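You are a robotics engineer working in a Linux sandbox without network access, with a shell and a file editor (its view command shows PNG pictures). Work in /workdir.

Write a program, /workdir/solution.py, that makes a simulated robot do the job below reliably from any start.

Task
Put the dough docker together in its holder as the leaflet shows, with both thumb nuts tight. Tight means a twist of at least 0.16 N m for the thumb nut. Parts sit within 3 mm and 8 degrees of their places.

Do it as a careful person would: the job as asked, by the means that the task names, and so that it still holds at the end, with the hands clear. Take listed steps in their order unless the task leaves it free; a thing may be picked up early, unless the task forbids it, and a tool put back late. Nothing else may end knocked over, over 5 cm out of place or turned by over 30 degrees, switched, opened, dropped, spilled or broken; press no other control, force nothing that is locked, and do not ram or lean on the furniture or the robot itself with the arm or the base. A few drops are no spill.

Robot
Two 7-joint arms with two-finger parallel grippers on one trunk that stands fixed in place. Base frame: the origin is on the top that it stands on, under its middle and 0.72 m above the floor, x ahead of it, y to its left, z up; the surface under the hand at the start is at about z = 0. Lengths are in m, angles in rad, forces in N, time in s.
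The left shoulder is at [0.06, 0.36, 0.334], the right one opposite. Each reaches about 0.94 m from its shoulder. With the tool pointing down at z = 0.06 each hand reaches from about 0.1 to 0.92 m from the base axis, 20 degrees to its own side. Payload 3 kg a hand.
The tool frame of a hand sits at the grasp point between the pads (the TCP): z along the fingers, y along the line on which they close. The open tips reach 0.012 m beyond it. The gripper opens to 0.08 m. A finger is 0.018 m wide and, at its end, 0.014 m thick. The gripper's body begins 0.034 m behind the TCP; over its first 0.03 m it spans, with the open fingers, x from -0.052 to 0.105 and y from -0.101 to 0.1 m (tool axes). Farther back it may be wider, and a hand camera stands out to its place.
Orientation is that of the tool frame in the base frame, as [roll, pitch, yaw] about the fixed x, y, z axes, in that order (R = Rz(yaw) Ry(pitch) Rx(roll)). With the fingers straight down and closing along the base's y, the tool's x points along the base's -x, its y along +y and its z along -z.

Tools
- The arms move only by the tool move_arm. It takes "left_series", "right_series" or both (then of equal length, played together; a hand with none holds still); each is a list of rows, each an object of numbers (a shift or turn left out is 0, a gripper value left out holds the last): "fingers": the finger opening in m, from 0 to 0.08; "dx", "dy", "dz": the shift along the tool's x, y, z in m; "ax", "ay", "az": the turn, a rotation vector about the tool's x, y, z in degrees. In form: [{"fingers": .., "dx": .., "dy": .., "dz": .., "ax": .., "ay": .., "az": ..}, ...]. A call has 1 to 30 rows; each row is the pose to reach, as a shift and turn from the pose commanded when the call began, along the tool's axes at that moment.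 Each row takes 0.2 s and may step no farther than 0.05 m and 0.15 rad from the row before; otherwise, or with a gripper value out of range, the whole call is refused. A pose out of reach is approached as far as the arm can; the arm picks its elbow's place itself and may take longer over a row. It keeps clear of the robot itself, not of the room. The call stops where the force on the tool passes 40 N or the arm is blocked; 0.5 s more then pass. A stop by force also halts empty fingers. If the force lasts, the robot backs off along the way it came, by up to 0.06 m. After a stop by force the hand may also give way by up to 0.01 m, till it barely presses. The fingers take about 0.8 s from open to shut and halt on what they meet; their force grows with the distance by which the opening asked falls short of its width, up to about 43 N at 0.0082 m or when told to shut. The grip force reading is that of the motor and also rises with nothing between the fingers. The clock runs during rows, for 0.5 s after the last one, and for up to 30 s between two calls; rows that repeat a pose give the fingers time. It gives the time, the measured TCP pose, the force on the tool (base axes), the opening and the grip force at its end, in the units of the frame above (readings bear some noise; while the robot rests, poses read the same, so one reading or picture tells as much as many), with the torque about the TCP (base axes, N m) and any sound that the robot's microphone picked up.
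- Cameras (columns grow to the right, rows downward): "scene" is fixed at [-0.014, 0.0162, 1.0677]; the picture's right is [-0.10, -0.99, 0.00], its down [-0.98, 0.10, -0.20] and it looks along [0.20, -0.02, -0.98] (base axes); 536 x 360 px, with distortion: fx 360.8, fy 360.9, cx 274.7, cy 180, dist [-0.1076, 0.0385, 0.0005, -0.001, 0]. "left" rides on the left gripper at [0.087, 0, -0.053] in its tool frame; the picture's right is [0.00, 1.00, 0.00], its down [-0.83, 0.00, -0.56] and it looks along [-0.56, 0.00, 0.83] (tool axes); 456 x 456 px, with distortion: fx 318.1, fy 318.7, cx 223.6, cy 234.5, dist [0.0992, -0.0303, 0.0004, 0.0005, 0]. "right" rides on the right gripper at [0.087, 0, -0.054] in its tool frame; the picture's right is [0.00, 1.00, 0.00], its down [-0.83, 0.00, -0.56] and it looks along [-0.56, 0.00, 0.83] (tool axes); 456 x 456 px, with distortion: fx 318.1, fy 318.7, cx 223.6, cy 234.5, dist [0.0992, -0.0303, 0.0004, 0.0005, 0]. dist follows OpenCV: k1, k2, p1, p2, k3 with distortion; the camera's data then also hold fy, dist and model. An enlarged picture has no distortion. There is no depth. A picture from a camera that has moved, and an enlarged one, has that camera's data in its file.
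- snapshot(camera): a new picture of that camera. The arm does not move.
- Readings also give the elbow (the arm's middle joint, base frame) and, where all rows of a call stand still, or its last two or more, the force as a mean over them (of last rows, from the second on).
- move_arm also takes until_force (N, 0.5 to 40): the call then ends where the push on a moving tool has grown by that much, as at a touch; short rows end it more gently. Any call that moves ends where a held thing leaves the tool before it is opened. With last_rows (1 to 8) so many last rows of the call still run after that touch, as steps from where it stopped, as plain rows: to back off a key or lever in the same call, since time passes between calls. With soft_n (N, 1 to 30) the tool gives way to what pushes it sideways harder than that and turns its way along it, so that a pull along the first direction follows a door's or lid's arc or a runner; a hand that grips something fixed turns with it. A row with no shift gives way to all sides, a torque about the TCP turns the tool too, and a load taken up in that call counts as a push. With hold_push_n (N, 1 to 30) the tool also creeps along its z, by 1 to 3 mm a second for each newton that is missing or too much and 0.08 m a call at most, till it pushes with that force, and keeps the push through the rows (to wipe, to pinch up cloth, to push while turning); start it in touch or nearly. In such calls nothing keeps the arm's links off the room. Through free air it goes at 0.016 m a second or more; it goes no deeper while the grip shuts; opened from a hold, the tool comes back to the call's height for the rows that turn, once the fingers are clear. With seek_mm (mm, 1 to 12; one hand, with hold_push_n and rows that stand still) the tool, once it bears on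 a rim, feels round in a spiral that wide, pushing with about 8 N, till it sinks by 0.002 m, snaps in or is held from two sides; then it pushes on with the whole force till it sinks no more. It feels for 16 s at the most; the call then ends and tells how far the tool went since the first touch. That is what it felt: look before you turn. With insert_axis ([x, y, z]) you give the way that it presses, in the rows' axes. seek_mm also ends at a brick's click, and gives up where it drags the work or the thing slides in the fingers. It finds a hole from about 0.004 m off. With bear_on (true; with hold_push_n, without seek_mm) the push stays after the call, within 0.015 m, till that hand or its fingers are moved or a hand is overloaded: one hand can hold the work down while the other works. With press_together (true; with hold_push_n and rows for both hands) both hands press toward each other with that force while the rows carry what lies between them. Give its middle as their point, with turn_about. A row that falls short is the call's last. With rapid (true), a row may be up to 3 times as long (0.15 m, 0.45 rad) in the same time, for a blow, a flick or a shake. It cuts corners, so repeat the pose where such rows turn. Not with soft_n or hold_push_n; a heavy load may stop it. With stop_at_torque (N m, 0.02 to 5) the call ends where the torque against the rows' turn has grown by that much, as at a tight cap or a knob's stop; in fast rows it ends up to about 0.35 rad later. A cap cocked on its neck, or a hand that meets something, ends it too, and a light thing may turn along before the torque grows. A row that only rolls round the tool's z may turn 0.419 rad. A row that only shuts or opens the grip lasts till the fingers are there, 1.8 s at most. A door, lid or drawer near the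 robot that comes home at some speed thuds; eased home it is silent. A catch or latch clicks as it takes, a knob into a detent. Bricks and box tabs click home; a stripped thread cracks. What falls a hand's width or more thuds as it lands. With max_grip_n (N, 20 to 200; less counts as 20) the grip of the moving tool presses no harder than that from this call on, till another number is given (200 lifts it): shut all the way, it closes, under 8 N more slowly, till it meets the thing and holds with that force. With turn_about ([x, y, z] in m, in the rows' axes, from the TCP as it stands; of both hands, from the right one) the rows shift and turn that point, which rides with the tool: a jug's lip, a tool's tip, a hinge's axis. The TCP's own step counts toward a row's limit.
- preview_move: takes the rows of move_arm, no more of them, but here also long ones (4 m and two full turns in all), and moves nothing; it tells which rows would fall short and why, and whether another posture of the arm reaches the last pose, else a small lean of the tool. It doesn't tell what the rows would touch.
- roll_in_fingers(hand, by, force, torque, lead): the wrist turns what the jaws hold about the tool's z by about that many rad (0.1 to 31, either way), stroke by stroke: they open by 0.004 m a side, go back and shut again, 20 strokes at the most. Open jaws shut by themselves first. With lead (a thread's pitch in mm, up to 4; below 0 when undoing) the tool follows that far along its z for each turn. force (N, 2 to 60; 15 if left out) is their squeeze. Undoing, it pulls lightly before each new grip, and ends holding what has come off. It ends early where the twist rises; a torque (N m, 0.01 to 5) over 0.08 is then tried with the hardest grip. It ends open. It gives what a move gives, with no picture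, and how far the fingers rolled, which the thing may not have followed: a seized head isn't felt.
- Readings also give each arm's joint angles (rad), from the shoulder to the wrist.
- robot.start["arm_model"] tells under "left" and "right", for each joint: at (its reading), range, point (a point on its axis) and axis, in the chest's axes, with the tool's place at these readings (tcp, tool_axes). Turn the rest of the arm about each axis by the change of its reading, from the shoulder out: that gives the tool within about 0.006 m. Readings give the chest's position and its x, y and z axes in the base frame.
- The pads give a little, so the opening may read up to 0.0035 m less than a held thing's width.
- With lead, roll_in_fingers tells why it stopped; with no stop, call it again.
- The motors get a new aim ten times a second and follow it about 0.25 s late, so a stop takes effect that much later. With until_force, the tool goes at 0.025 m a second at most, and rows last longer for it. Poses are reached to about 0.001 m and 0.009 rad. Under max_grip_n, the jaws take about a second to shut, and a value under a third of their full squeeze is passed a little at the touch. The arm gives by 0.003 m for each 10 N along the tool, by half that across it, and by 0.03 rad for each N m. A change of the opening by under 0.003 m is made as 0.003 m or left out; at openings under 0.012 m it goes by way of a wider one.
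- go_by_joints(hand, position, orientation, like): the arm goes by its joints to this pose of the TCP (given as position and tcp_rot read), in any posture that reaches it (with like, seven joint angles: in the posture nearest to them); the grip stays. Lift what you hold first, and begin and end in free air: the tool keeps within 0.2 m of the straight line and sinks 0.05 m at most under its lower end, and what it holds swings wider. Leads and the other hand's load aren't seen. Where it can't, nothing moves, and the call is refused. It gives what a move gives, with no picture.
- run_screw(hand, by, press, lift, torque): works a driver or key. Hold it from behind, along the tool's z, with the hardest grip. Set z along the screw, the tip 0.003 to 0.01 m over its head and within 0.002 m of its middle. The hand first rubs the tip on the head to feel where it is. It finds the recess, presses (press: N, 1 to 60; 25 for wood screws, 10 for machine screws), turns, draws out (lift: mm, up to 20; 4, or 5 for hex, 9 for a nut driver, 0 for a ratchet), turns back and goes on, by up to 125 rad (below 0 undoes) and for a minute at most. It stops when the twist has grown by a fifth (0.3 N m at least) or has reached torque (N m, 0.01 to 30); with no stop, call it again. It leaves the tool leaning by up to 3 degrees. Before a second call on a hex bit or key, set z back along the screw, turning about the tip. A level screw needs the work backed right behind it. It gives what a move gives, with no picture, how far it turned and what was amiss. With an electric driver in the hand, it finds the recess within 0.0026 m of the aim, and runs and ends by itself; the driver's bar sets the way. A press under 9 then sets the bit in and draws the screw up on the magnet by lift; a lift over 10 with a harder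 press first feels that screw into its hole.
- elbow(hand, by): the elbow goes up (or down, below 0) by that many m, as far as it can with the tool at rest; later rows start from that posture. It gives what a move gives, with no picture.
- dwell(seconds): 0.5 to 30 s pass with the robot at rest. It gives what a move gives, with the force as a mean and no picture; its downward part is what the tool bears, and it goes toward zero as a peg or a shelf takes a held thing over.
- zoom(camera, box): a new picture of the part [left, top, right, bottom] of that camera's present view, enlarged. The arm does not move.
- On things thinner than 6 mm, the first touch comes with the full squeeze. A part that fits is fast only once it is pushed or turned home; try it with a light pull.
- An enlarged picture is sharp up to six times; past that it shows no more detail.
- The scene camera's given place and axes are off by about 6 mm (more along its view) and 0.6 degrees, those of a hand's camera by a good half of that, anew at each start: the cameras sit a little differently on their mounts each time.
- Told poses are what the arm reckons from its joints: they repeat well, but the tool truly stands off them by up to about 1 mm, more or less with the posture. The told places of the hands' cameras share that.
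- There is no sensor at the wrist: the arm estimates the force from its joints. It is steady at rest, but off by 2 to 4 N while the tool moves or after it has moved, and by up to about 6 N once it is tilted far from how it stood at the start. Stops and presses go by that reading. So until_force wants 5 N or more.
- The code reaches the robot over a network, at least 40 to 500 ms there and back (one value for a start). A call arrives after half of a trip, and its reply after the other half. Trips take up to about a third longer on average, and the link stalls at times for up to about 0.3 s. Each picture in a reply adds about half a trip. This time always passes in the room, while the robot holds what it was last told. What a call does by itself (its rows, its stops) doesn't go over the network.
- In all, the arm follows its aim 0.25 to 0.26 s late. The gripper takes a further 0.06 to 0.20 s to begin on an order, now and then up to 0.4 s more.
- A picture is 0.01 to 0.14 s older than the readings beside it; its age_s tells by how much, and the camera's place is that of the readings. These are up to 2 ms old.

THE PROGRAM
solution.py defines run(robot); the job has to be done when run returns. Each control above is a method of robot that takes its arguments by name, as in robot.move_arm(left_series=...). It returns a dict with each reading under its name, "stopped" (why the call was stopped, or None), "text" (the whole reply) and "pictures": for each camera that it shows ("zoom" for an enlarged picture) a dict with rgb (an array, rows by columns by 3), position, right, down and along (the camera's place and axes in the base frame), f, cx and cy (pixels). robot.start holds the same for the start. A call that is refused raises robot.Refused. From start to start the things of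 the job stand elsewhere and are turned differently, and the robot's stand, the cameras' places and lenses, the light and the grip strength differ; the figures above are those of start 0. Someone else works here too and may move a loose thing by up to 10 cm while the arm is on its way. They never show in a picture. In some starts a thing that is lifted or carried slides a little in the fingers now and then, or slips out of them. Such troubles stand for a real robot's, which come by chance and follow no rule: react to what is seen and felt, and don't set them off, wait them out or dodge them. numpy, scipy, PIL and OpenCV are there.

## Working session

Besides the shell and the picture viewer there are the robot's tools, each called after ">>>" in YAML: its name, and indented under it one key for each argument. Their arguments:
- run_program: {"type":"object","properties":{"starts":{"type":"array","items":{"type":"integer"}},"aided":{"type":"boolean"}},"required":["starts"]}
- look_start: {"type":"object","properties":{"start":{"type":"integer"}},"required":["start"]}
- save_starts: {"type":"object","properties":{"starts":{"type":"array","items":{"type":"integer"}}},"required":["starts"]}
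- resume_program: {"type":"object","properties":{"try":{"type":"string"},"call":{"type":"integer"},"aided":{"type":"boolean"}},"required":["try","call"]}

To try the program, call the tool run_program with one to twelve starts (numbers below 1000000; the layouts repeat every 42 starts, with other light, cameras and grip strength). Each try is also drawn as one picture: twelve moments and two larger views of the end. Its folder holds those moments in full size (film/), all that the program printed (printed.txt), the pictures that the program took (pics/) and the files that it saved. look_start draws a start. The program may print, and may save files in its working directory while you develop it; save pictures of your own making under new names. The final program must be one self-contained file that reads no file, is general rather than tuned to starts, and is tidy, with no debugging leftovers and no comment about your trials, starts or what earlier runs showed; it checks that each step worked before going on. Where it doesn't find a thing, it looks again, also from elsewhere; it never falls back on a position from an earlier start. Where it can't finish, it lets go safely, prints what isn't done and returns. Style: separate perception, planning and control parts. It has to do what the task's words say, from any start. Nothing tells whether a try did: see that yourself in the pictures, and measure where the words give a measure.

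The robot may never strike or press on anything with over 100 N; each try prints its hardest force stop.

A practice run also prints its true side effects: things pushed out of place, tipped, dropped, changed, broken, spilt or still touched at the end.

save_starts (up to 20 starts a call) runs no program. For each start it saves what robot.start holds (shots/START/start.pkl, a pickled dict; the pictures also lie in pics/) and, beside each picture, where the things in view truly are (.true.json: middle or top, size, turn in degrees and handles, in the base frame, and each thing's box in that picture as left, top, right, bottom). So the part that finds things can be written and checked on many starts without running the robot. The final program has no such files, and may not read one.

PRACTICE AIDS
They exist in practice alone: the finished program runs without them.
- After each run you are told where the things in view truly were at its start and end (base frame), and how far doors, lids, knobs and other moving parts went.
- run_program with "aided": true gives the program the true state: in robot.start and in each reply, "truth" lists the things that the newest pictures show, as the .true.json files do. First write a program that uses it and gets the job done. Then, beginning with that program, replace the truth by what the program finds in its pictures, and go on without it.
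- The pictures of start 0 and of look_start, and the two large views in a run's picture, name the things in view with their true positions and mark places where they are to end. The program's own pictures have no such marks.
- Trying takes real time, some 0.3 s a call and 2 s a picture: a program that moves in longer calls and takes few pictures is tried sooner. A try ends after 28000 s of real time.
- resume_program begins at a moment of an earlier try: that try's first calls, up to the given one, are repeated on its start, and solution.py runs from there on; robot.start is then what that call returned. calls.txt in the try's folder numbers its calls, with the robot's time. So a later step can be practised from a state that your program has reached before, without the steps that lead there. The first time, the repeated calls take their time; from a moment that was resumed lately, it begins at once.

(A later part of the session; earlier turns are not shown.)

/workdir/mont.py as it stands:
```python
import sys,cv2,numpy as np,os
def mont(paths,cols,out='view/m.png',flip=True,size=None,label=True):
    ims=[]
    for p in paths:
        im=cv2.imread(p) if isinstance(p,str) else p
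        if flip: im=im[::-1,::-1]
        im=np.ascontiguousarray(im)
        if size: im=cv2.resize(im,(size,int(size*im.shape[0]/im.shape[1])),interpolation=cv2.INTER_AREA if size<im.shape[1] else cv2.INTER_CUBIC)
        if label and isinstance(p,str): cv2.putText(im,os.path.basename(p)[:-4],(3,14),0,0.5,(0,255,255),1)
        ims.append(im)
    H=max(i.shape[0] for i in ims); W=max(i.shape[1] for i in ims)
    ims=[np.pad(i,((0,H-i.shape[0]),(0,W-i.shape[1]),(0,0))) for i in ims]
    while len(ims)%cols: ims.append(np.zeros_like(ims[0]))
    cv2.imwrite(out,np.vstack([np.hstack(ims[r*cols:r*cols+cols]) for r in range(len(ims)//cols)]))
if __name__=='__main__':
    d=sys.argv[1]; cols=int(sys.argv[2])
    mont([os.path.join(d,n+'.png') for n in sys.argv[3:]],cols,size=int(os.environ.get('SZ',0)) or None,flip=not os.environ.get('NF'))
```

```bash
cd /workdir && cat src/b_models.py src/c_vision.py
```

```text
# ======================================================================================
# Perception: the shapes of the things
# ======================================================================================

def circle(radius, z, x=0.0, start=0.0, stop=2 * np.pi):
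    """Points and tangents along a level circle or arc (mm)."""
    count = int((32 if radius < 4.2 else 48 if radius < 7.5 else 80) * (stop - start) / (2 * np.pi) + 0.5)
    a = start + (np.arange(count) + 0.5) * (stop - start) / count
    points = np.c_[x + radius * np.cos(a), radius * np.sin(a), np.full(count, z)]
    return points, np.c_[-np.sin(a), np.cos(a), np.zeros(count)]


def segment(start, stop, step=0.8):
    """Points and tangents along a straight edge (mm)."""
    start, stop = np.array(start, float), np.array(stop, float)
    length = np.linalg.norm(stop - start)
    count = max(2, int(length / step))
    points = start + np.outer((np.arange(count) + 0.5) / count, stop - start)
    return points, np.tile((stop - start) / length, (count, 1))


def flanks(start, stop, radii, eye, step=0.8):
    """The two outline edges of a cylinder or slim cone as seen from `eye` (mm)."""
    start, stop = np.array(start, float), np.array(stop, float)
    side = np.cross(stop - start, eye - start)
    side /= np.linalg.norm(side) + 1e-9
    return [segment(start + s * radii[0] * side, stop + s * radii[1] * side, step) for s in (-1, 1)]


class Shape:
    """A solid that tells which of its edges an eye sees. Its own figures are in mm.

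    It looks the same after a turn by `period` about its z axis, or after any turn if that is 0.
    """
    yaws, period = (0.0,), 0.0
    usual_score = 0.9

    def curves(self, eye):
        raise NotImplementedError

    def contains(self, points):
        raise NotImplementedError

    def edges(self, eye):
        """Points (m) and tangents of the edges in sight of `eye` (m), in the shape's frame."""
        eye = np.asarray(eye) / MM
        points, tangents = (np.vstack(part) for part in zip(*self.curves(eye)))
        towards = eye - points
        towards /= np.linalg.norm(towards, axis=1, keepdims=True)
        probes = points[:, None] + np.geomspace(0.6, 50, 22)[:, None] * towards[:, None]
        seen = ~self.contains(probes).any(axis=1)
        return points[seen] * MM, tangents[seen]


def in_tube(points, inner, outer, low, high, x=0.0, slack=0.15):
    radius, z = np.hypot(points[..., 0] - x, points[..., 1]), points[..., 2]
    return (radius > inner + slack) & (radius < outer - slack) & (z > low + slack) & (z < high - slack)


class Ring(Shape):
    """A chamfered ring. As with every part, the origin is the middle of its upper face."""

    def __init__(self, radius, height, bore=5.5, mouth=1.0, bevel=0.5):
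        self.radius, self.height, self.bore, self.mouth, self.bevel = radius, height, bore, mouth, bevel

    def curves(self, eye):
        r, h, b = self.radius, self.height, self.bevel
        return [circle(self.bore + self.mouth, 0), circle(self.bore, -self.mouth),
                circle(self.bore, self.mouth - h), circle(r - b, 0), circle(r, -b), circle(r, b - h),
                *flanks((0, 0, -b), (0, 0, b - h), (r, r), eye)]

    def contains(self, points):
        depth = -points[..., 2]
        inner = self.bore + np.maximum(0, self.mouth - depth)
        outer = self.radius - np.maximum(0, self.bevel - depth)
        return in_tube(points, inner, outer, -self.height, 0)


class Wheel(Ring):
    """A hub with twelve pins, the first along x."""
    PITCH = np.pi / 6
    REACH = 29.0
    PIN_RADII = (3.5, 1.7)
    yaws, period = np.arange(0, 30, 6) * DEG, PITCH
    usual_score = 0.76

    def curves(self, eye):
        r = self.radius
        found = [circle(self.bore, -self.mouth), circle(self.bore, -self.mouth),
                 circle(self.bore, self.mouth - self.height), circle(r - self.bevel, 0), circle(r, -self.bevel)]
        middle = np.array([0, 0, -self.height / 2])
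        for a in np.arange(12) * self.PITCH:
            out = np.array([np.cos(a), np.sin(a), 0])
            found += flanks(middle + (r + 1) * out, middle + (self.REACH - 1) * out, self.PIN_RADII, eye, 1.3)
        return found

    def contains(self, points):
        radius = np.hypot(points[..., 0], points[..., 1])
        off = wrap(np.arctan2(points[..., 1], points[..., 0]), self.PITCH)
        along = radius * np.cos(off)
        beside = np.hypot(radius * np.sin(off), points[..., 2] + self.height / 2)
        girth = np.interp(along, (self.radius + 1, self.REACH - 1), self.PIN_RADII) - 0.5
        return super().contains(points) | ((along > self.radius) & (along < self.REACH) & (beside < girth))


class Nut(Shape):
    """A knurled head on a short neck."""
    radius, height, bore, face, head = 12.9, 16.0, 3.3, 12.0, 12.0

    def curves(self, eye):
        return [circle(self.bore, 0), circle(self.bore, 0), circle(self.face, 0), circle(self.face, -self.head),
                *flanks((0, 0, -1), (0, 0, 1 - self.head), (self.radius, self.radius), eye)]

    def contains(self, points):
        return in_tube(points, self.bore, self.face, -self.head, 0)


STUD_SPAN = 52.0
THREAD_LEAD = 1 * MM


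class Plate(Shape):
    """The side plate, its two holes along x."""
    radius, height, bore, half = 14.0, 9.0, 3.55, STUD_SPAN / 2
    yaws, period = np.arange(0, 180, 7.5) * DEG, np.pi

    def curves(self, eye):
        r, found = self.radius, []
        for s in (-1, 1):
            found += [circle(self.bore, 0, s * self.half)] * 2
            for z in (0, -self.height):
                found += [circle(r, z, s * self.half, -s * np.pi / 2, -s * np.pi / 2 + np.pi),
                          segment((-self.half, s * r, z), (self.half, s * r, z), 1.5)]
        return found

    def contains(self, points):
        x, y, z = np.abs(points[..., 0]), points[..., 1], points[..., 2]
        body = np.hypot(np.maximum(0, x - self.half), y) < self.radius - 0.15
        return body & (np.hypot(x - self.half, y) > self.bore + 0.15) & (z < -0.15) & (z > 0.15 - self.height)


class Stud(Shape):
    """The upper end of the axle or of the bridge post; the origin is the tip of its thread."""
    LENGTH = 19.0

    def __init__(self, radius, bevel, bare):
        self.radius, self.bevel, self.bare = radius, bevel, bare

    def curves(self, eye):
        r, top, b = self.radius, -self.LENGTH, self.bevel
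        found = [circle(2, 0), circle(2, 0), *flanks((0, 0, 0), (0, 0, -2), (2, 3), eye, 0.5),
                 *flanks((0, 0, -2), (0, 0, max(top, -self.bare)), (3, 3), eye, 0.6)]
        if self.bare > self.LENGTH:
            found += [circle(3, top + 0.3), circle(r - b, top), circle(r, top - b)]
        if self.bare > self.LENGTH + 3:
            found += flanks((0, 0, top - b), (0, 0, -self.bare), (r, r), eye)
        return found

    def contains(self, points):
        z = points[..., 2]
        shaft = self.radius - np.maximum(0, z + self.LENGTH + self.bevel)
        outer = np.where(z > -self.LENGTH, np.minimum(2.9, 2 - z / 2), shaft)
        return in_tube(points, -1, outer, -150, 0)


class Frame(Shape):
    """The tops of the axle and the bridge post; the origin is the axle's tip, x points to the handle.

    `bare` tells how far below their tips the two stand free.
    """

    def __init__(self, bare=(45.0, 40.0)):
        both = ((Stud(5.0, 0.6, bare[0]), np.zeros(3)), (Stud(9.0, 0.0, bare[1]), np.array([STUD_SPAN, 0, 0])))
        self.studs = [(stud, at) for stud, at in both if stud.bare > 0]

    def curves(self, eye):
        return [(points + at, tangents) for stud, at in self.studs for points, tangents in stud.curves(eye - at)]

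    def contains(self, points):
        return np.any([stud.contains(points - at) for stud, at in self.studs], axis=0)


SHAPES = {"collar": Ring(12.5, 9.0), "spacer": Ring(11.0, 10.0), "wheel": Wheel(19.0, 9.0),
          "plate": Plate(), "nut": Nut()}


# ======================================================================================
# Perception: pictures, and fitting a shape to one
# ======================================================================================

class View:
    """An undistorted picture of a hand camera; `mount` corrects the camera's told pose."""

    def __init__(self, picture, mount):
        self.image = np.sqrt(np.asarray(picture["rgb"], np.float32) / 255 + 0.01)
        self.f = float(picture["f"])
        self.centre = np.array([picture["cx"], picture["cy"]], float)
        u, _, v = np.linalg.svd(np.c_[picture["right"], picture["down"], picture["along"]])
        self.told = Pose(picture["position"], u @ v)
        self.camera = self.told @ mount
        self.size = np.array(self.image.shape[1::-1])
        self._slopes = {}

    def project(self, points, camera=None):
        local = (camera or self.camera).inverse() @ points
        return self.centre + self.f * local[..., :2] / np.maximum(local[..., 2:], 1e-3)

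    def pixel_size(self, point):
        return (self.camera.inverse() @ point)[2] / self.f

    def inside(self, pixels, border=2):
        return np.all((pixels >= border) & (pixels <= self.size - 1 - border), axis=-1)

    def rays(self, pixels):
        flat = (np.asarray(pixels, float) - self.centre) / self.f
        return np.concatenate([flat, np.ones_like(flat[..., :1])], axis=-1) @ self.camera.R.T

    def on_level(self, pixels, z):
        """Where the sight lines of pixels meet the level plane at height z."""
        rays = self.rays(pixels)
        return self.camera.t + rays * (z - self.camera.t[2]) / rays[..., 2:]

    def plane_map(self, z):
        """The homography from (x, y) on the level plane at height z to pixels."""
        lens = np.array([[self.f, 0, self.centre[0]], [0, self.f, self.centre[1]], [0, 0, 1]])
        world = self.camera.inverse()
        return lens @ np.c_[world.R[:, :2], world @ (z * UP)]

    @cached_property
    def tints(self):
        """Redness, blueness and brightness of each pixel as logarithms, against those of the grey top."""
        logs = 2 * np.log(cv2.GaussianBlur(self.image, (0, 0), 0.7))
        tints = np.dstack([logs[..., 0] - logs[..., 1], logs[..., 2] - logs[..., 1], logs.mean(axis=2)])
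        some = tints[::4, ::4].reshape(-1, 3)
        chroma = np.hypot(some[:, 0], some[:, 1])
        return tints - np.median(some[chroma <= np.quantile(chroma, 0.7)], axis=0)

    def slopes(self, blur):
        if blur not in self._slopes:
            self._slopes[blur] = Slopes(self.image, blur)
        return self._slopes[blur]


def sample(image, pixels):
    pixels = np.asarray(pixels, np.float32).reshape(len(pixels), -1, 2)
    return cv2.remap(image, pixels, None, cv2.INTER_LINEAR, borderMode=cv2.BORDER_CONSTANT)


class Slopes:
    """The colour gradients of a picture.

    `field` holds each pixel's edge direction as a doubled angle, near unit length on any clear
    edge and near zero in grain, so that it depends on neither light nor the sign of the contrast.
    """

    def __init__(self, image, blur, valid=None):
        smooth = cv2.GaussianBlur(image, (0, 0), blur)
        self.dx, self.dy = (cv2.Scharr(smooth, cv2.CV_32F, *order, scale=blur / 32) for order in ((1, 0), (0, 1)))
        xx, yy, xy = ((a * b).sum(axis=2) for a, b in ((self.dx, self.dx), (self.dy, self.dy), (self.dx, self.dy)))
        energy = xx + yy
        self.grain = 8 * float(np.quantile(energy if valid is None else energy[valid], 0.3)) + 2e-5
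        self.field = np.dstack([xx - yy, 2 * xy]) / (energy + self.grain)[..., None]

    def agreement(self, pixels, normals):
        """How well the picture's edges run like a model's: 1 at best, about 0 by chance."""
        return (sample(self.field, pixels)[:, 0] * doubled(normals)).sum(axis=1)

    def nearest_edges(self, pixels, normals, reach):
        """For each point, the offset of the likeliest edge along its normal, and a weight."""
        steps = np.arange(-np.ceil(reach) - 1, np.ceil(reach) + 2)
        probes = pixels[:, None] + steps[:, None] * normals[:, None]
        dx, dy = sample(self.dx, probes), sample(self.dy, probes)
        nx, ny = normals[:, 0, None, None], normals[:, 1, None, None]
        across, along = ((dx * nx + dy * ny) ** 2).sum(axis=2), ((dy * nx - dx * ny) ** 2).sum(axis=2)
        before, here, after = (np.sqrt(across[:, i:len(steps) - 2 + i]) for i in range(3))
        clear = (across / (across + 4 * along + self.grain))[:, 1:-1] * ((here >= before) & (here > after))
        best = np.argmax(clear * here ** 0.3 * np.exp(-0.5 * (steps[1:-1] / (0.6 * reach)) ** 2), axis=1)
        before, here, after, weight = (a[np.arange(len(best)), best] for a in (before, here, after, clear))
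        fraction = 0.5 * (after - before) / np.maximum(2 * here - before - after, 1e-9)
        return steps[1:-1][best] + np.clip(fraction, -0.5, 0.5), weight


def doubled(normals):
    return np.c_[normals[:, 0] ** 2 - normals[:, 1] ** 2, 2 * normals[:, 0] * normals[:, 1]]


def outline(view, shape, pose):
    """The shape's edge points in the picture: their places in space, pixels and unit normals."""
    points, tangents = shape.edges(pose.inverse() @ view.camera.t)
    points, tangents = pose @ points, tangents @ pose.R.T
    pixels = view.project(points)
    along = view.project(points + 1e-4 * tangents) - pixels
    normals = along[:, ::-1] * (-1, 1) / (np.linalg.norm(along, axis=1, keepdims=True) + 1e-12)
    return points, pixels, normals


def match_map(field, pixels, normals, anchor):
    """The mean agreement of an outline, for its anchor put on each pixel of an edge field."""
    offsets = pixels - anchor
    low = np.minimum(np.floor(offsets.min(axis=0)), 0).astype(int)
    size = np.maximum(np.floor(offsets.max(axis=0)), 0).astype(int) - low + 2
    corner = np.floor(offsets).astype(int)
    part = offsets - corner
    kernel = np.zeros((size[1], size[0], 2), np.float32)
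    for step in ((0, 0), (0, 1), (1, 0), (1, 1)):
        share = np.prod(np.where(step, part, 1 - part), axis=1, keepdims=True)
        column, row = (corner + step - low).T
        np.add.at(kernel, (row, column), share * doubled(normals) / len(pixels))
    return sum(cv2.filter2D(np.ascontiguousarray(field[..., i]), -1, kernel[..., i], anchor=tuple((-low).tolist()),
                            borderType=cv2.BORDER_CONSTANT) for i in range(2))


@dataclass
class Fit:
    pose: Pose
    score: float


def fit_score(view, shape, pose, blur=1.5):
    _, pixels, normals = outline(view, shape, pose)
    return float(view.slopes(blur).agreement(pixels, normals).mean())


def refine(view, shape, pose, prior, spread, reaches=(6, 4, 3, 2, 2), blur=1.5):
    """Draws a pose onto the picture's edges; `spread` (3 shifts, 3 turns) ties it to `prior`."""
    for reach in reaches:
        points, pixels, normals = outline(view, shape, pose)
        offsets, weights = view.slopes(blur).nearest_edges(pixels, normals, reach)
        weights = weights * view.inside(pixels, reach + 2) * 40 / len(points)
        moves = [np.broadcast_to(axis, points.shape) for axis in np.eye(3)]
        moves += [np.cross(axis, points - pose.t) for axis in np.eye(3)]
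        jacobian = np.array([((view.project(points + 1e-5 * m) - pixels) * normals).sum(axis=1) for m in moves]).T / 1e-5
        drift = np.r_[pose.t - prior.t, turn_vector(pose.R @ prior.R.T)]
        stiffness = np.diag(np.asarray(spread, float) ** -2)
        step = np.zeros(6)
        for _ in range(4):
            trust = weights / (1 + ((offsets - jacobian @ step) / (0.35 * reach)) ** 2)
            weighted = jacobian.T * trust
            step = np.linalg.solve(weighted @ jacobian + stiffness, weighted @ offsets - stiffness @ drift)
        pose = pose.turned(step[3:]).shifted(step[:3])
    return Fit(pose, fit_score(view, shape, pose, blur))


def locate(view, shape, guesses, radius, spread, tries=3):
    """The best fit of a shape within `radius` (level, as seen) of any of the guessed poses."""
    pixel = view.pixel_size(guesses[0].t)
    shrink = int(np.clip(round(0.25 * MM / pixel), 1, 3))
    field = Slopes(cv2.resize(view.image, None, fx=1 / shrink, fy=1 / shrink, interpolation=cv2.INTER_AREA), 1.0).field
    grid = np.dstack(np.meshgrid(np.arange(field.shape[1]), np.arange(field.shape[0]))) * shrink + (shrink - 1) / 2
    starts = []
    for guess in guesses:
        _, pixels, normals = outline(view, shape, guess)
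        anchor = view.project(guess.t)
        scores = match_map(field, pixels / shrink, normals, anchor / shrink)
        scores[np.linalg.norm(grid - anchor, axis=2) > radius / pixel + shrink] = -1
        peaks = (scores == cv2.dilate(scores, np.ones((3, 3), np.uint8))) & (scores > max(0.75 * scores.max(), -1))
        starts += [(score, guess, spot) for score, spot in zip(scores[peaks], grid[peaks])]
    fits = [Fit(guesses[0], -1.0)]
    for _, guess, spot in sorted(starts, key=lambda start: -start[0])[:tries]:
        moved = Pose(view.on_level(spot, guess.t[2]), guess.R)
        fits.append(refine(view, shape, moved, moved, spread))
    return max(fits, key=lambda fit: fit.score)


def find_frame(view, shape, guess, rough):
    """A fit of the frame near a guess that is good or `rough`; its score is that of the stud that fits worse."""
    yaws = np.arange(-12, 13, 3) * DEG if rough else (0.0,)
    for radius in (0.025, 0.012) if rough else (0.012,):
        middle = guess @ np.array([STUD_SPAN * MM / 2, 0, 0])
        guesses = [guess.turned(yaw * UP, middle) for yaw in yaws]
        guess = locate(view, shape, guesses, radius, (0.01, 0.01, 0.004, 0.02, 0.02, 0.1)).pose
    return Fit(guess, min(fit_score(view, stud, guess @ Pose(at * MM)) for stud, at in shape.studs))


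def calibrate(views, frames):
    """The mount of a camera and the frame's pose, from single fits of the frame in several views."""
    marks = np.array([[x, 0, z] for x in (0, STUD_SPAN) for z in (0, -Stud.LENGTH)]) * MM
    seen = [view.project(frame @ marks) for view, frame in zip(views, frames)]

    def poses(x):
        return Pose(x[:3], turn(x[3:6])), frames[0].turned(x[9:]).shifted(x[6:9])

    def misses(x):
        mount, frame = poses(x)
        off = [(view.project(frame @ marks, view.told @ mount) - pixels).ravel() * view.pixel_size(frame.t) / (0.2 * MM)
               for view, pixels in zip(views, seen)]
        return np.concatenate(off + [x[:3] / (4 * MM), x[3:6] / (0.4 * DEG)])

    solved = least_squares(misses, np.zeros(12), loss="soft_l1", x_scale=1e-3)
    return *poses(solved.x), 0.2 * MM * float(np.median(np.abs(solved.fun[:-6])))
```

```bash
cd /workdir && sed -n '503,513p;586,625p' runs/025_start21/dev.log | sed -e 's/ q \[[^]]*\]//' | cut -c1-190; cat t4.py | head -30; cat dev.py | head -60
```

```text
 613.3 << best_way wheel [12.4, 194.2, 9.0] y5.4 l0.0 -> left [7.2, 192.2, 16.4] h-159.6 t44.0 o69 w57 cost 2.48 [ 0.0363699  -0.01665023  0.        ]
 619.0 #365 move l [229.7, 20.3, 280.4] h-0.5 t0.0 w80.0 F [-0.2, 0.4, -1.1] Mz -0.04   
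 622.5 #366 go_b l [-41.1, 174.2, 280.3] h-159.8 t44.1 w80.0 F [1.0, 0.5, -1.6] Mz 0.07   
 622.5 >> slide []
 628.1 #368 move l [-20.9, 183.0, 46.4] h-159.2 t43.8 w69.8 F [-0.1, 0.1, -0.8] Mz 0.16   
 628.1 #369 fit wheel 0.90 [11.6, 194.2, 9.5] y4.9 l0.0 d [-0.6, -0.7, 0.4]
 630.4 #370 move l [-4.8, 187.6, 28.4] h-160.1 t43.9 w69.8 F [0.0, -0.2, -1.0] Mz 0.05 {'until_force': 8}  
 630.4 << slide 
 632.4 #371 move l [-44.0, 174.6, 280.3] h-160.2 t43.6 w69.8 F [0.3, -0.3, -3.3] Mz 0.16   
 633.4 #372 move l [-43.5, 174.4, 280.4] h-160.3 t43.9 w80.0 F [0.3, -0.3, -2.9] Mz 0.06   
 633.4 >> best_way []
 694.0 << best_way wheel [12.4, 194.9, 9.0] y5.4 l0.0 -> left [-54.9, 204.8, 17.0] h-144.6 t40.0 o80 w80 cost 0.78 [0.0163014  0.01158724 0.        ]
 699.7 #416 move l [229.6, 19.2, 280.9] h0.3 t-0.4 w79.6 F [0.4, 0.2, -1.8] Mz -0.08   
 703.0 #417 go_b l [-91.2, 178.8, 279.9] h-144.5 t39.9 w79.6 F [0.9, 0.2, -2.0] Mz 0.1   
 703.0 >> slide []
 704.7 #419 move l [-91.1, 178.9, 279.8] h-144.4 t39.9 w79.6 F [0.9, 0.1, -1.9] Mz 0.13   
 709.9 #420 move l [-65.4, 198.0, 32.4] h-144.9 t39.9 w79.6 F [0.2, -0.4, -1.8] Mz 0.15   
 711.3 #421 move l [-53.8, 205.1, 16.7] h-144.9 t39.9 w79.6 F [0.2, -0.5, -2.0] Mz 0.11 {'until_force': 8}  
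 713.1 #422 move l [-34.3, 219.0, 16.9] h-144.9 t39.9 w79.6 F [-0.6, -0.3, -2.1] Mz 0.04 {'until_force': 12}  
 713.9 #423 move l [-37.1, 216.7, 16.8] h-144.9 t39.9 w79.6 F [1.6, -0.3, -2.0] Mz 0.01   
 713.9 << slide 
 715.9 #424 move l [-74.4, 190.7, 280.4] h-144.9 t39.9 w79.6 F [1.2, 0.1, -2.5] Mz 0.0   
 716.7 #425 move l [-74.5, 190.6, 280.1] h-144.9 t40.3 w79.6 F [1.1, -0.2, -2.7] Mz 0.05   
 716.7 news [] gone []
 716.7 >> best_way []
 716.7 << best_way wheel [22.5, 202.3, 9.0] y5.6 l0.0 -> left [14.0, 208.1, 16.2] h-159.4 t48.0 o80 w57 cost 6.64 [ 0.00193778 -0.0199059   0.        ]
 722.0 #427 go_b l [-41.8, 187.2, 279.9] h-159.3 t47.8 w79.6 F [0.7, 0.4, -2.7] Mz 0.02   
 722.0 >> slide []
 727.6 #429 move l [-16.5, 196.2, 46.6] h-159.5 t48.2 w79.6 F [-0.3, 1.3, -2.7] Mz 0.04   
 727.6 #430 fit wheel 0.87 [21.5, 201.7, 9.8] y5.2 l0.0 d [-0.7, -0.8, 0.8]
 728.8 #431 move l [-15.1, 196.8, 45.3] h-159.5 t48.2 w79.6 F [0.4, 0.7, -1.8] Mz 0.04 {'until_force': 8}  
 728.8 << slide 
 730.6 #432 move l [-40.9, 186.9, 279.8] h-159.7 t47.8 w79.6 F [0.0, -0.5, -2.8] Mz 0.14   
 731.4 #433 move l [-40.8, 186.6, 279.6] h-159.7 t48.2 w79.6 F [-0.1, -0.3, -2.7] Mz 0.13   
 731.4 >> best_way []
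 731.4 << best_way wheel [22.2, 202.3, 9.0] y5.4 l0.0 -> None None
 731.4 >> best_way []
 731.4 << best_way wheel [22.2, 202.3, 9.0] y5.4 l0.0 -> None None
 731.4 >> best_way []
 731.4 << best_way wheel [22.2, 202.3, 9.0] y5.4 l0.0 -> left [17.0, 200.3, 16.4] h-159.6 t44.0 o69 w57 cost 3.80 [ 0.00189358 -0.01991016  0.        ]
 742.7 #435 go_b l [-31.3, 182.3, 279.7] h-159.6 t43.9 w79.6 F [0.3, 0.3, -2.1] Mz 0.2   
 742.7 >> slide []
 748.3 #437 move l [-10.0, 190.5, 46.5] h-159.2 t44.1 w69.8 F [0.2, -0.6, -0.9] Mz 0.14   
 748.3 #438 fit wheel 0.88 [21.5, 201.8, 9.5] y5.2 l0.1 d [-0.5, -0.6, 0.5]
 749.5 #439 move l [-8.5, 190.7, 44.9] h-159.1 t44.0 w69.8 F [0.4, -0.6, -1.4] Mz 0.09 {'until_force': 8}  
 749.5 << slide 
 751.5 #440 move l [-31.6, 182.8, 280.1] h-159.3 t43.9 w69.8 F [0.7, -0.2, -3.2] Mz 0.06   
 752.5 #441 move l [-31.3, 182.6, 280.2] h-159.3 t44.0 w80.0 F [0.7, -0.4, -3.0] Mz 0.08   
 752.5 >> best_way []
 752.5 << best_way wheel [22.0, 202.4, 9.0] y5.6 l0.0 -> None None
 752.5 >> search ['wheel']
from col import *
import time,dev
PARK={'left':Pose([0.06,0.72,0.5],pointing_down(90*DEG)),'right':Pose([0.06,-0.72,0.5],pointing_down(-90*DEG))}
def undist2(p):
    K=np.array([[p['f'],0,p['cx']],[0,p['fy'],p['cy']],[0,0,1]])
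    q=dict(p); q['rgb']=cv2.undistort(p['rgb'],K,np.array(p['dist'])); return q
FR=pickle.load(open('frames.pkl','rb')) if os.path.exists('frames.pkl') else {}
def scene(s):
    st=pickle.load(open(f'shots/{s}/start.pkl','rb')); T=truth(s)
    models={h:ArmModel(st,h) for h in SIDES}
    parts=[Part(NAME[t['name']],upright(np.array(t['centre'][:2]+[SHAPES[NAME[t['name']]].height*MM]),(t['yaw']-90*(t['name']=='side plate'))*DEG),1) for t in T if t['name'] in NAME]
    if s not in FR:
        f=[t for t in T if t['name']=='docker frame']
        if f: FR[s]=np.array(f[0]['centre'][:2])-[0.0936,0]
        else:
            old=dev.past_fingers; dev.past_fingers=lambda v: np.ones(v.image.shape[:2],bool)
            f=find_holder([View(undist2(st['pictures']['scene']),Pose())]); dev.past_fingers=old
            print(s,np.round(f.pose.t,3),round(f.pose.yaw/DEG),round(f.score,2),np.round(st['pictures']['scene']['position'],2))
            FR[s]=np.round((f.pose.t[:2]-[0.23,0.02])/0.05)*0.05+[0.23,0.02]
        pickle.dump(FR,open('frames.pkl','wb'))
    return st,T,models,parts,upright([*FR[s],0.164])
if __name__=='__main__':
  for s in range(42): scene(s)
import glob,pickle,numpy as np,cv2,sys,os
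for _f in sorted(glob.glob('/workdir/src/*.py')): exec(compile(open(_f).read(),_f,'exec'))
from mont import mont
def overlay(view,shape,pose,scale=1,col=(0,255,0),im=None):
    if im is None:
        im=np.ascontiguousarray((np.clip(view.image**2-0.01,0,1)*255).astype(np.uint8)[:,:,::-1])
        if scale!=1: im=cv2.resize(im,None,fx=scale,fy=scale,interpolation=cv2.INTER_CUBIC)
    if shape is not None:
        _,px,_=outline(view,shape,pose)
        for p in px: cv2.circle(im,tuple(np.round(((p+.5)*scale-.5)*16).astype(int).tolist()),12,col,-1,cv2.LINE_AA,4)
    return im
def undist(p):
    if 'dist' not in p: return p
    K=np.array([[p['f'],0,p['cx']],[0,p['fy'],p['cy']],[0,0,1]]); K2=np.array([[330.9,0,224.0],[0,330.9,234.2],[0,0,1]])
    q=dict(p); q['rgb']=cv2.undistort(p['rgb'],K,np.array(p['dist']),None,K2); q.update(f=330.9,cx=224.0,cy=234.2); return q
def loadv(run,n):
    d=pickle.load(open('/workdir/runs/%s/v/%04d.pkl'%(run,n),'rb')); v=View(d['pic'],Pose(*d['mount'])); v.tool=Pose(*d['tool']); v.truth=d['truth']; return v
class FakeRobot:
    class Refused(Exception): pass
    def __init__(s,start): s.start=pickle.load(open('/workdir/shots/%d/start.pkl'%start,'rb'))
```

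```bash
cd /workdir && sed -n '503,513p;600,625p' runs/025_start21/dev.log | grep "move\|go_b" | cut -c1-220; grep -n "wheel \[1[0-9]\.[0-9], 19" runs/021_start21/dev.log | head -5; grep -n "^370\|^369\|^430\|^438" runs/025_start21/calls.txt | cut -c1-300; cat hook_pv.py; cat devtail.py
```

```text
 619.0 #365 move l [229.7, 20.3, 280.4] h-0.5 t0.0 w80.0 F [-0.2, 0.4, -1.1] Mz -0.04 q [1.08, -0.45, 0.03, 2.68, 0.02, 0.92, 1.09]   
 622.5 #366 go_b l [-41.1, 174.2, 280.3] h-159.8 t44.1 w80.0 F [1.0, 0.5, -1.6] Mz 0.07 q [2.26, -0.54, 0.1, 2.74, -0.26, 1.64, -0.38]   
 628.1 #368 move l [-20.9, 183.0, 46.4] h-159.2 t43.8 w69.8 F [-0.1, 0.1, -0.8] Mz 0.16 q [2.11, 0.18, 0.12, 2.87, -0.53, 0.86, -0.04]   
 630.4 #370 move l [-4.8, 187.6, 28.4] h-160.1 t43.9 w69.8 F [0.0, -0.2, -1.0] Mz 0.05 q [2.16, 0.24, 0.02, 2.88, -0.6, 0.78, -0.02] {'until_force': 8}  
 632.4 #371 move l [-44.0, 174.6, 280.3] h-160.2 t43.6 w69.8 F [0.3, -0.3, -3.3] Mz 0.16 q [2.22, -0.55, 0.14, 2.74, -0.24, 1.63, -0.41]   
 633.4 #372 move l [-43.5, 174.4, 280.4] h-160.3 t43.9 w80.0 F [0.3, -0.3, -2.9] Mz 0.06 q [2.22, -0.54, 0.14, 2.74, -0.25, 1.64, -0.4]   
 722.0 #427 go_b l [-41.8, 187.2, 279.9] h-159.3 t47.8 w79.6 F [0.7, 0.4, -2.7] Mz 0.02 q [2.26, -0.52, 0.14, 2.74, -0.24, 1.69, -0.36]   
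 727.6 #429 move l [-16.5, 196.2, 46.6] h-159.5 t48.2 w79.6 F [-0.3, 1.3, -2.7] Mz 0.04 q [2.19, 0.2, 0.09, 2.86, -0.5, 0.92, -0.02]   
 728.8 #431 move l [-15.1, 196.8, 45.3] h-159.5 t48.2 w79.6 F [0.4, 0.7, -1.8] Mz 0.04 q [2.18, 0.21, 0.09, 2.86, -0.5, 0.91, -0.02] {'until_force': 8}  
 730.6 #432 move l [-40.9, 186.9, 279.8] h-159.7 t47.8 w79.6 F [0.0, -0.5, -2.8] Mz 0.14 q [2.23, -0.52, 0.17, 2.74, -0.24, 1.68, -0.37]   
 731.4 #433 move l [-40.8, 186.6, 279.6] h-159.7 t48.2 w79.6 F [-0.1, -0.3, -2.7] Mz 0.13 q [2.23, -0.52, 0.17, 2.74, -0.24, 1.69, -0.37]   
 742.7 #435 go_b l [-31.3, 182.3, 279.7] h-159.6 t43.9 w79.6 F [0.3, 0.3, -2.1] Mz 0.2 q [2.24, -0.59, 0.12, 2.78, -0.26, 1.65, -0.4]   
 748.3 #437 move l [-10.0, 190.5, 46.5] h-159.2 t44.1 w69.8 F [0.2, -0.6, -0.9] Mz 0.14 q [2.16, 0.16, 0.05, 2.9, -0.53, 0.84, -0.05]   
 749.5 #439 move l [-8.5, 190.7, 44.9] h-159.1 t44.0 w69.8 F [0.4, -0.6, -1.4] Mz 0.09 q [2.16, 0.17, 0.05, 2.91, -0.54, 0.83, -0.04] {'until_force': 8}  
 751.5 #440 move l [-31.6, 182.8, 280.1] h-159.3 t43.9 w69.8 F [0.7, -0.2, -3.2] Mz 0.06 q [2.24, -0.59, 0.12, 2.78, -0.25, 1.65, -0.39]   
 752.5 #441 move l [-31.3, 182.6, 280.2] h-159.3 t44.0 w80.0 F [0.7, -0.4, -3.0] Mz 0.08 q [2.24, -0.59, 0.12, 2.78, -0.25, 1.65, -0.39]   
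468: 584.3 << best_way wheel [12.7, 195.1, 9.0] y5.2 l0.0 -> left [7.5, 193.2, 16.4] h-159.8 t44.0 o69 w57 cost 2.35 [ 0.03630476 -0.01679179  0.        ]
548: 673.6 << best_way wheel [11.6, 194.7, 9.0] y5.5 l0.0 -> left [6.4, 192.7, 16.4] h-159.5 t44.0 o69 w57 cost 2.31 [ 0.03639743 -0.01658997  0.        ]
559: 694.2 << best_way wheel [12.0, 194.7, 9.0] y5.4 l0.0 -> left [-55.3, 204.5, 17.0] h-144.6 t40.0 o80 w80 cost 0.77 [0.01629303 0.01159902 0.        ]
369:369 628.2 s zoom
370:370 630.4 s move_arm
430:430 727.6 s zoom
438:438 748.4 s zoom

def run(robot):
    import re, json
    b = Bench(robot)
    h = b.hands["left"]; b.hands["right"].park()
    h.travel(Pose((0.26, 0.0, 0.32), pointing_down(0)))
    out = []
    def sweep(phi, rel, tilt, z, w=0.08, roll=0.0, base=np.zeros(3)):
        d = turn(phi * DEG * UP)[:, 0]
        R = pointing_down((phi + rel) * DEG, tilt * DEG) @ turn([roll * DEG, 0, 0])
        rs = 0.235 - 0.007 * np.arange(28)
        poses = [Pose(base + 0.24 * d + 0.25 * UP, R), Pose(base + 0.24 * d + z * UP, R)] + [Pose(base + r * d + z * UP, R) for r in rs]
        rows = [h.pose.inverse() @ p for p in poses]
        rows = [dict(zip(("dx", "dy", "dz", "ax", "ay", "az"), map(float, np.r_[row.t, turn_vector(row.R) / DEG])), fingers=w) for row in rows]
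        try: t = robot.preview_move(left_series=rows)["text"]
        except robot.Refused as e: t = "REF " + str(e)
        m = re.search(r"\(row (\d+): ([^;]*); short by ([\d.]+) m", t)
        rr = None
        blocks = robot_blocks(b.models.values())
        for r in np.arange(0.26, 0.04, -0.001):
            P = Pose(base + r * d + z * UP, R)
            if min(k.distance(P @ np.vstack([HAND_BODY, finger_points(0.08, 0.08)])).min() for k in blocks) < 0: rr = round(r * 1e3); break
        if m:
            n = int(m.group(1)); r = (0.24, 0.24, *rs)[n - 1] + float(m.group(3))
            out.append((phi, rel, tilt, z, n, round(r * 1e3), rr, m.group(2)))
        else: out.append((phi, rel, tilt, z, 0, 0, rr, t[:80]))
    for phi in (-50, -25, 0, 25, 50):
        for rel, tilt in ((0, 0), (0, 25), (0, 44), (180, 0), (180, -25), (-90, 0), (-45, 44), (-135, -25)):
            sweep(phi, rel, tilt, 0.016)
    out.append("own")
    for phi in (-80, -50, -20):
        for rel, tilt in ((0, 0), (0, 25), (0, 44), (180, 0), (-90, 0), (90, 0)):
            sweep(phi, rel, tilt, 0.016, base=h.model.points[0] * (1, 1, 0))
    open("pv.txt", "w").write("\n".join(map(str, out)))


# ---------------- development logging (not part of the final program) ----------------
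import pickle as _pk, time as _tm, os as _os, traceback as _tb
_LOG = open("dev.log", "w"); _N = [0]; _T = [0.0]; _TRUTH = [None]
def dlog(*a):
    _LOG.write("%6.1f " % _T[0] + " ".join(str(x) for x in a) + "\n"); _LOG.flush()
def _p(pose): return "%s y%.1f l%.1f" % (np.round(pose.t * 1e3, 1).tolist(), pose.yaw / DEG, pose.lean / DEG)
def _tp(pose): return "%s h%.1f t%.1f" % (np.round(pose.t * 1e3, 1).tolist(), heading(pose) / DEG, tilt_of(pose) / DEG)
class _Spy:
    def __init__(s, robot): s._r = robot; s.start = robot.start; s.Refused = robot.Refused; s.calls = 0
    def __getattr__(s, name):
        f = getattr(s._r, name)
        def call(**kw):
            s.calls += 1
            try: r = f(**kw)
            except s.Refused as e:
                dlog("#%d" % s.calls, name, "REFUSED", str(e)[:200]); raise
            _T[0] = r.get("time_s", _T[0]); _TRUTH[0] = r.get("truth", _TRUTH[0])
            if name not in ("zoom", "snapshot"):
                h = kw.get("hand") or ("left" if "left_series" in kw else "right")
                P = Pose(r[h + "_position"], Rotation.from_euler("xyz", r[h + "_tcp_rot"]).as_matrix())
                extra = [l for l in r["text"].split("\n") if l and not l.startswith(("left", "right", "chest", "time"))]
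                dlog("#%d" % s.calls, name[:4], h[0], _tp(P), "w%.1f" % (1e3 * r[h + "_grip_width"]), "F", r[h + "_wrist_force"], "Mz", r[h + "_moment"][2],
                     "q", np.round(r[h + "_joint angles"], 2).tolist(), {k: v for k, v in kw.items() if k in ("until_force", "stop_at_torque")} or "", r.get("stopped") or "", " ".join(extra)[:160])
            return r
        return call
_zoom0 = Hand.zoom
def _zoom(self, box):
    reply = self.robot.zoom(camera=self.side, box=[int(e) for e in box]); pic = reply["pictures"]["zoom"]
    v = View(pic, self.mount); v.n = self.robot.calls
    _os.makedirs("v", exist_ok=True)
    _pk.dump(dict(pic=dict(pic), mount=(self.mount.t, self.mount.R), tool=(self.pose.t, self.pose.R), truth=reply.get("truth")), open("v/%04d.pkl" % v.n, "wb"))
    return v
Hand.zoom = _zoom
_locate0 = locate
def locate(view, shape, guesses, radius, spread, tries=3):
    fit = _locate0(view, shape, guesses, radius, spread, tries)
    name = [k for k, v in SHAPES.items() if v is shape] or [type(shape).__name__]
    g = guesses[len(guesses) // 2]
    dlog("#%d" % view.n, "fit", name[0], "%.2f" % fit.score, _p(fit.pose), "d", np.round((fit.pose.t - g.t) * 1e3, 1).tolist())
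    if fit.score > getattr(view, "best", -2):
        view.best = fit.score
        im = np.ascontiguousarray((np.clip(view.image ** 2 - 0.01, 0, 1) * 255).astype(np.uint8)[:, :, ::-1])
        for p in outline(view, shape, fit.pose)[1]:
            cv2.circle(im, tuple(np.round(np.clip(p, -999, 999) * 16).astype(int).tolist()), 12, (0, 255, 0), -1, cv2.LINE_AA, 4)
        cv2.imwrite("v/%04d.jpg" % view.n, im)
    return fit
def _trace(cls, name, show=lambda *a: ""):
    f = getattr(cls, name)
    def g(self, *a, **k):
        dlog(">>", name, [x for x in a if isinstance(x, (str, int, float))])
        r = f(self, *a, **k)
        dlog("<<", name, show(self, r, *a))
        return r
    setattr(cls, name, g)
def _dump(s):
    _pk.dump(dict(frame=(s.frame.t, s.frame.R), columns=s.columns.data, parts=[(p.kind, p.pose.t, p.pose.R, p.score) for p in s.parts]), open("bench.pkl", "wb")); return ""
_trace(Bench, "survey", lambda s, r: _dump(s) + "\n" + "\n".join("   %s %.2f %s" % (p.kind, p.score, _p(p.pose)) for p in s.parts))
_trace(Bench, "calibrate_camera", lambda s, r, h: "" if r is None else "%s %s %s frame %s" % (h.side, np.round(h.mount.t * 1e3, 2), np.round(turn_vector(h.mount.R) / DEG, 2), _p(s.frame)))
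_trace(Bench, "search")
_trace(Fetcher, "best_way", lambda s, r, p: "%s %s -> %s %s" % (p.kind, _p(p.pose), r[0] and "%s %s o%.0f w%.0f cost %.2f" % (r[0].side, _tp(r[0].pose), r[0].opening * 1e3, r[0].width * 1e3, r[0].cost), r[1]))
_trace(Fetcher, "slide"); _trace(Fetcher, "put_down"); _trace(Bench, "recover_frame")
_trace(Assembler, "lower", lambda s, r, h, *a: "%s trim %s" % (r, np.round(s.trim[h.side] * 1e3, 1))); _trace(Assembler, "stagger"); _trace(Assembler, "put_on"); _trace(Assembler, "tighten", lambda s, r, h, n, seat: "%.2f seat %.1f" % (r, seat.t[2] * 1e3))
_trace(Assembler, "measure_held", lambda s, r, *a: "%s %s" % (np.round(s.held.t * 1e3, 1), np.round(s.held.R[:, 2], 3)))
_twist0 = Hand.let_go_twist
def _twist(self, o):
    t = _twist0(self, o); dlog("twist %.2f" % t); return t
Hand.let_go_twist = _twist
_note0 = Bench.note
def _note(self, seen):
    old = list(self.parts); r = _note0(self, seen)
    if r and old: dlog("news", [(p.kind, round(p.score, 2), _p(p.pose)) for p in self.parts if p not in old], "gone", [(p.kind, _p(p.pose)) for p in old if p not in self.parts])
    return r
Bench.note = _note
_run0 = run
def run(robot):
    try: _run0(_Spy(robot))
    except Exception:
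        dlog(_tb.format_exc()); print(_tb.format_exc()[-900:])
```

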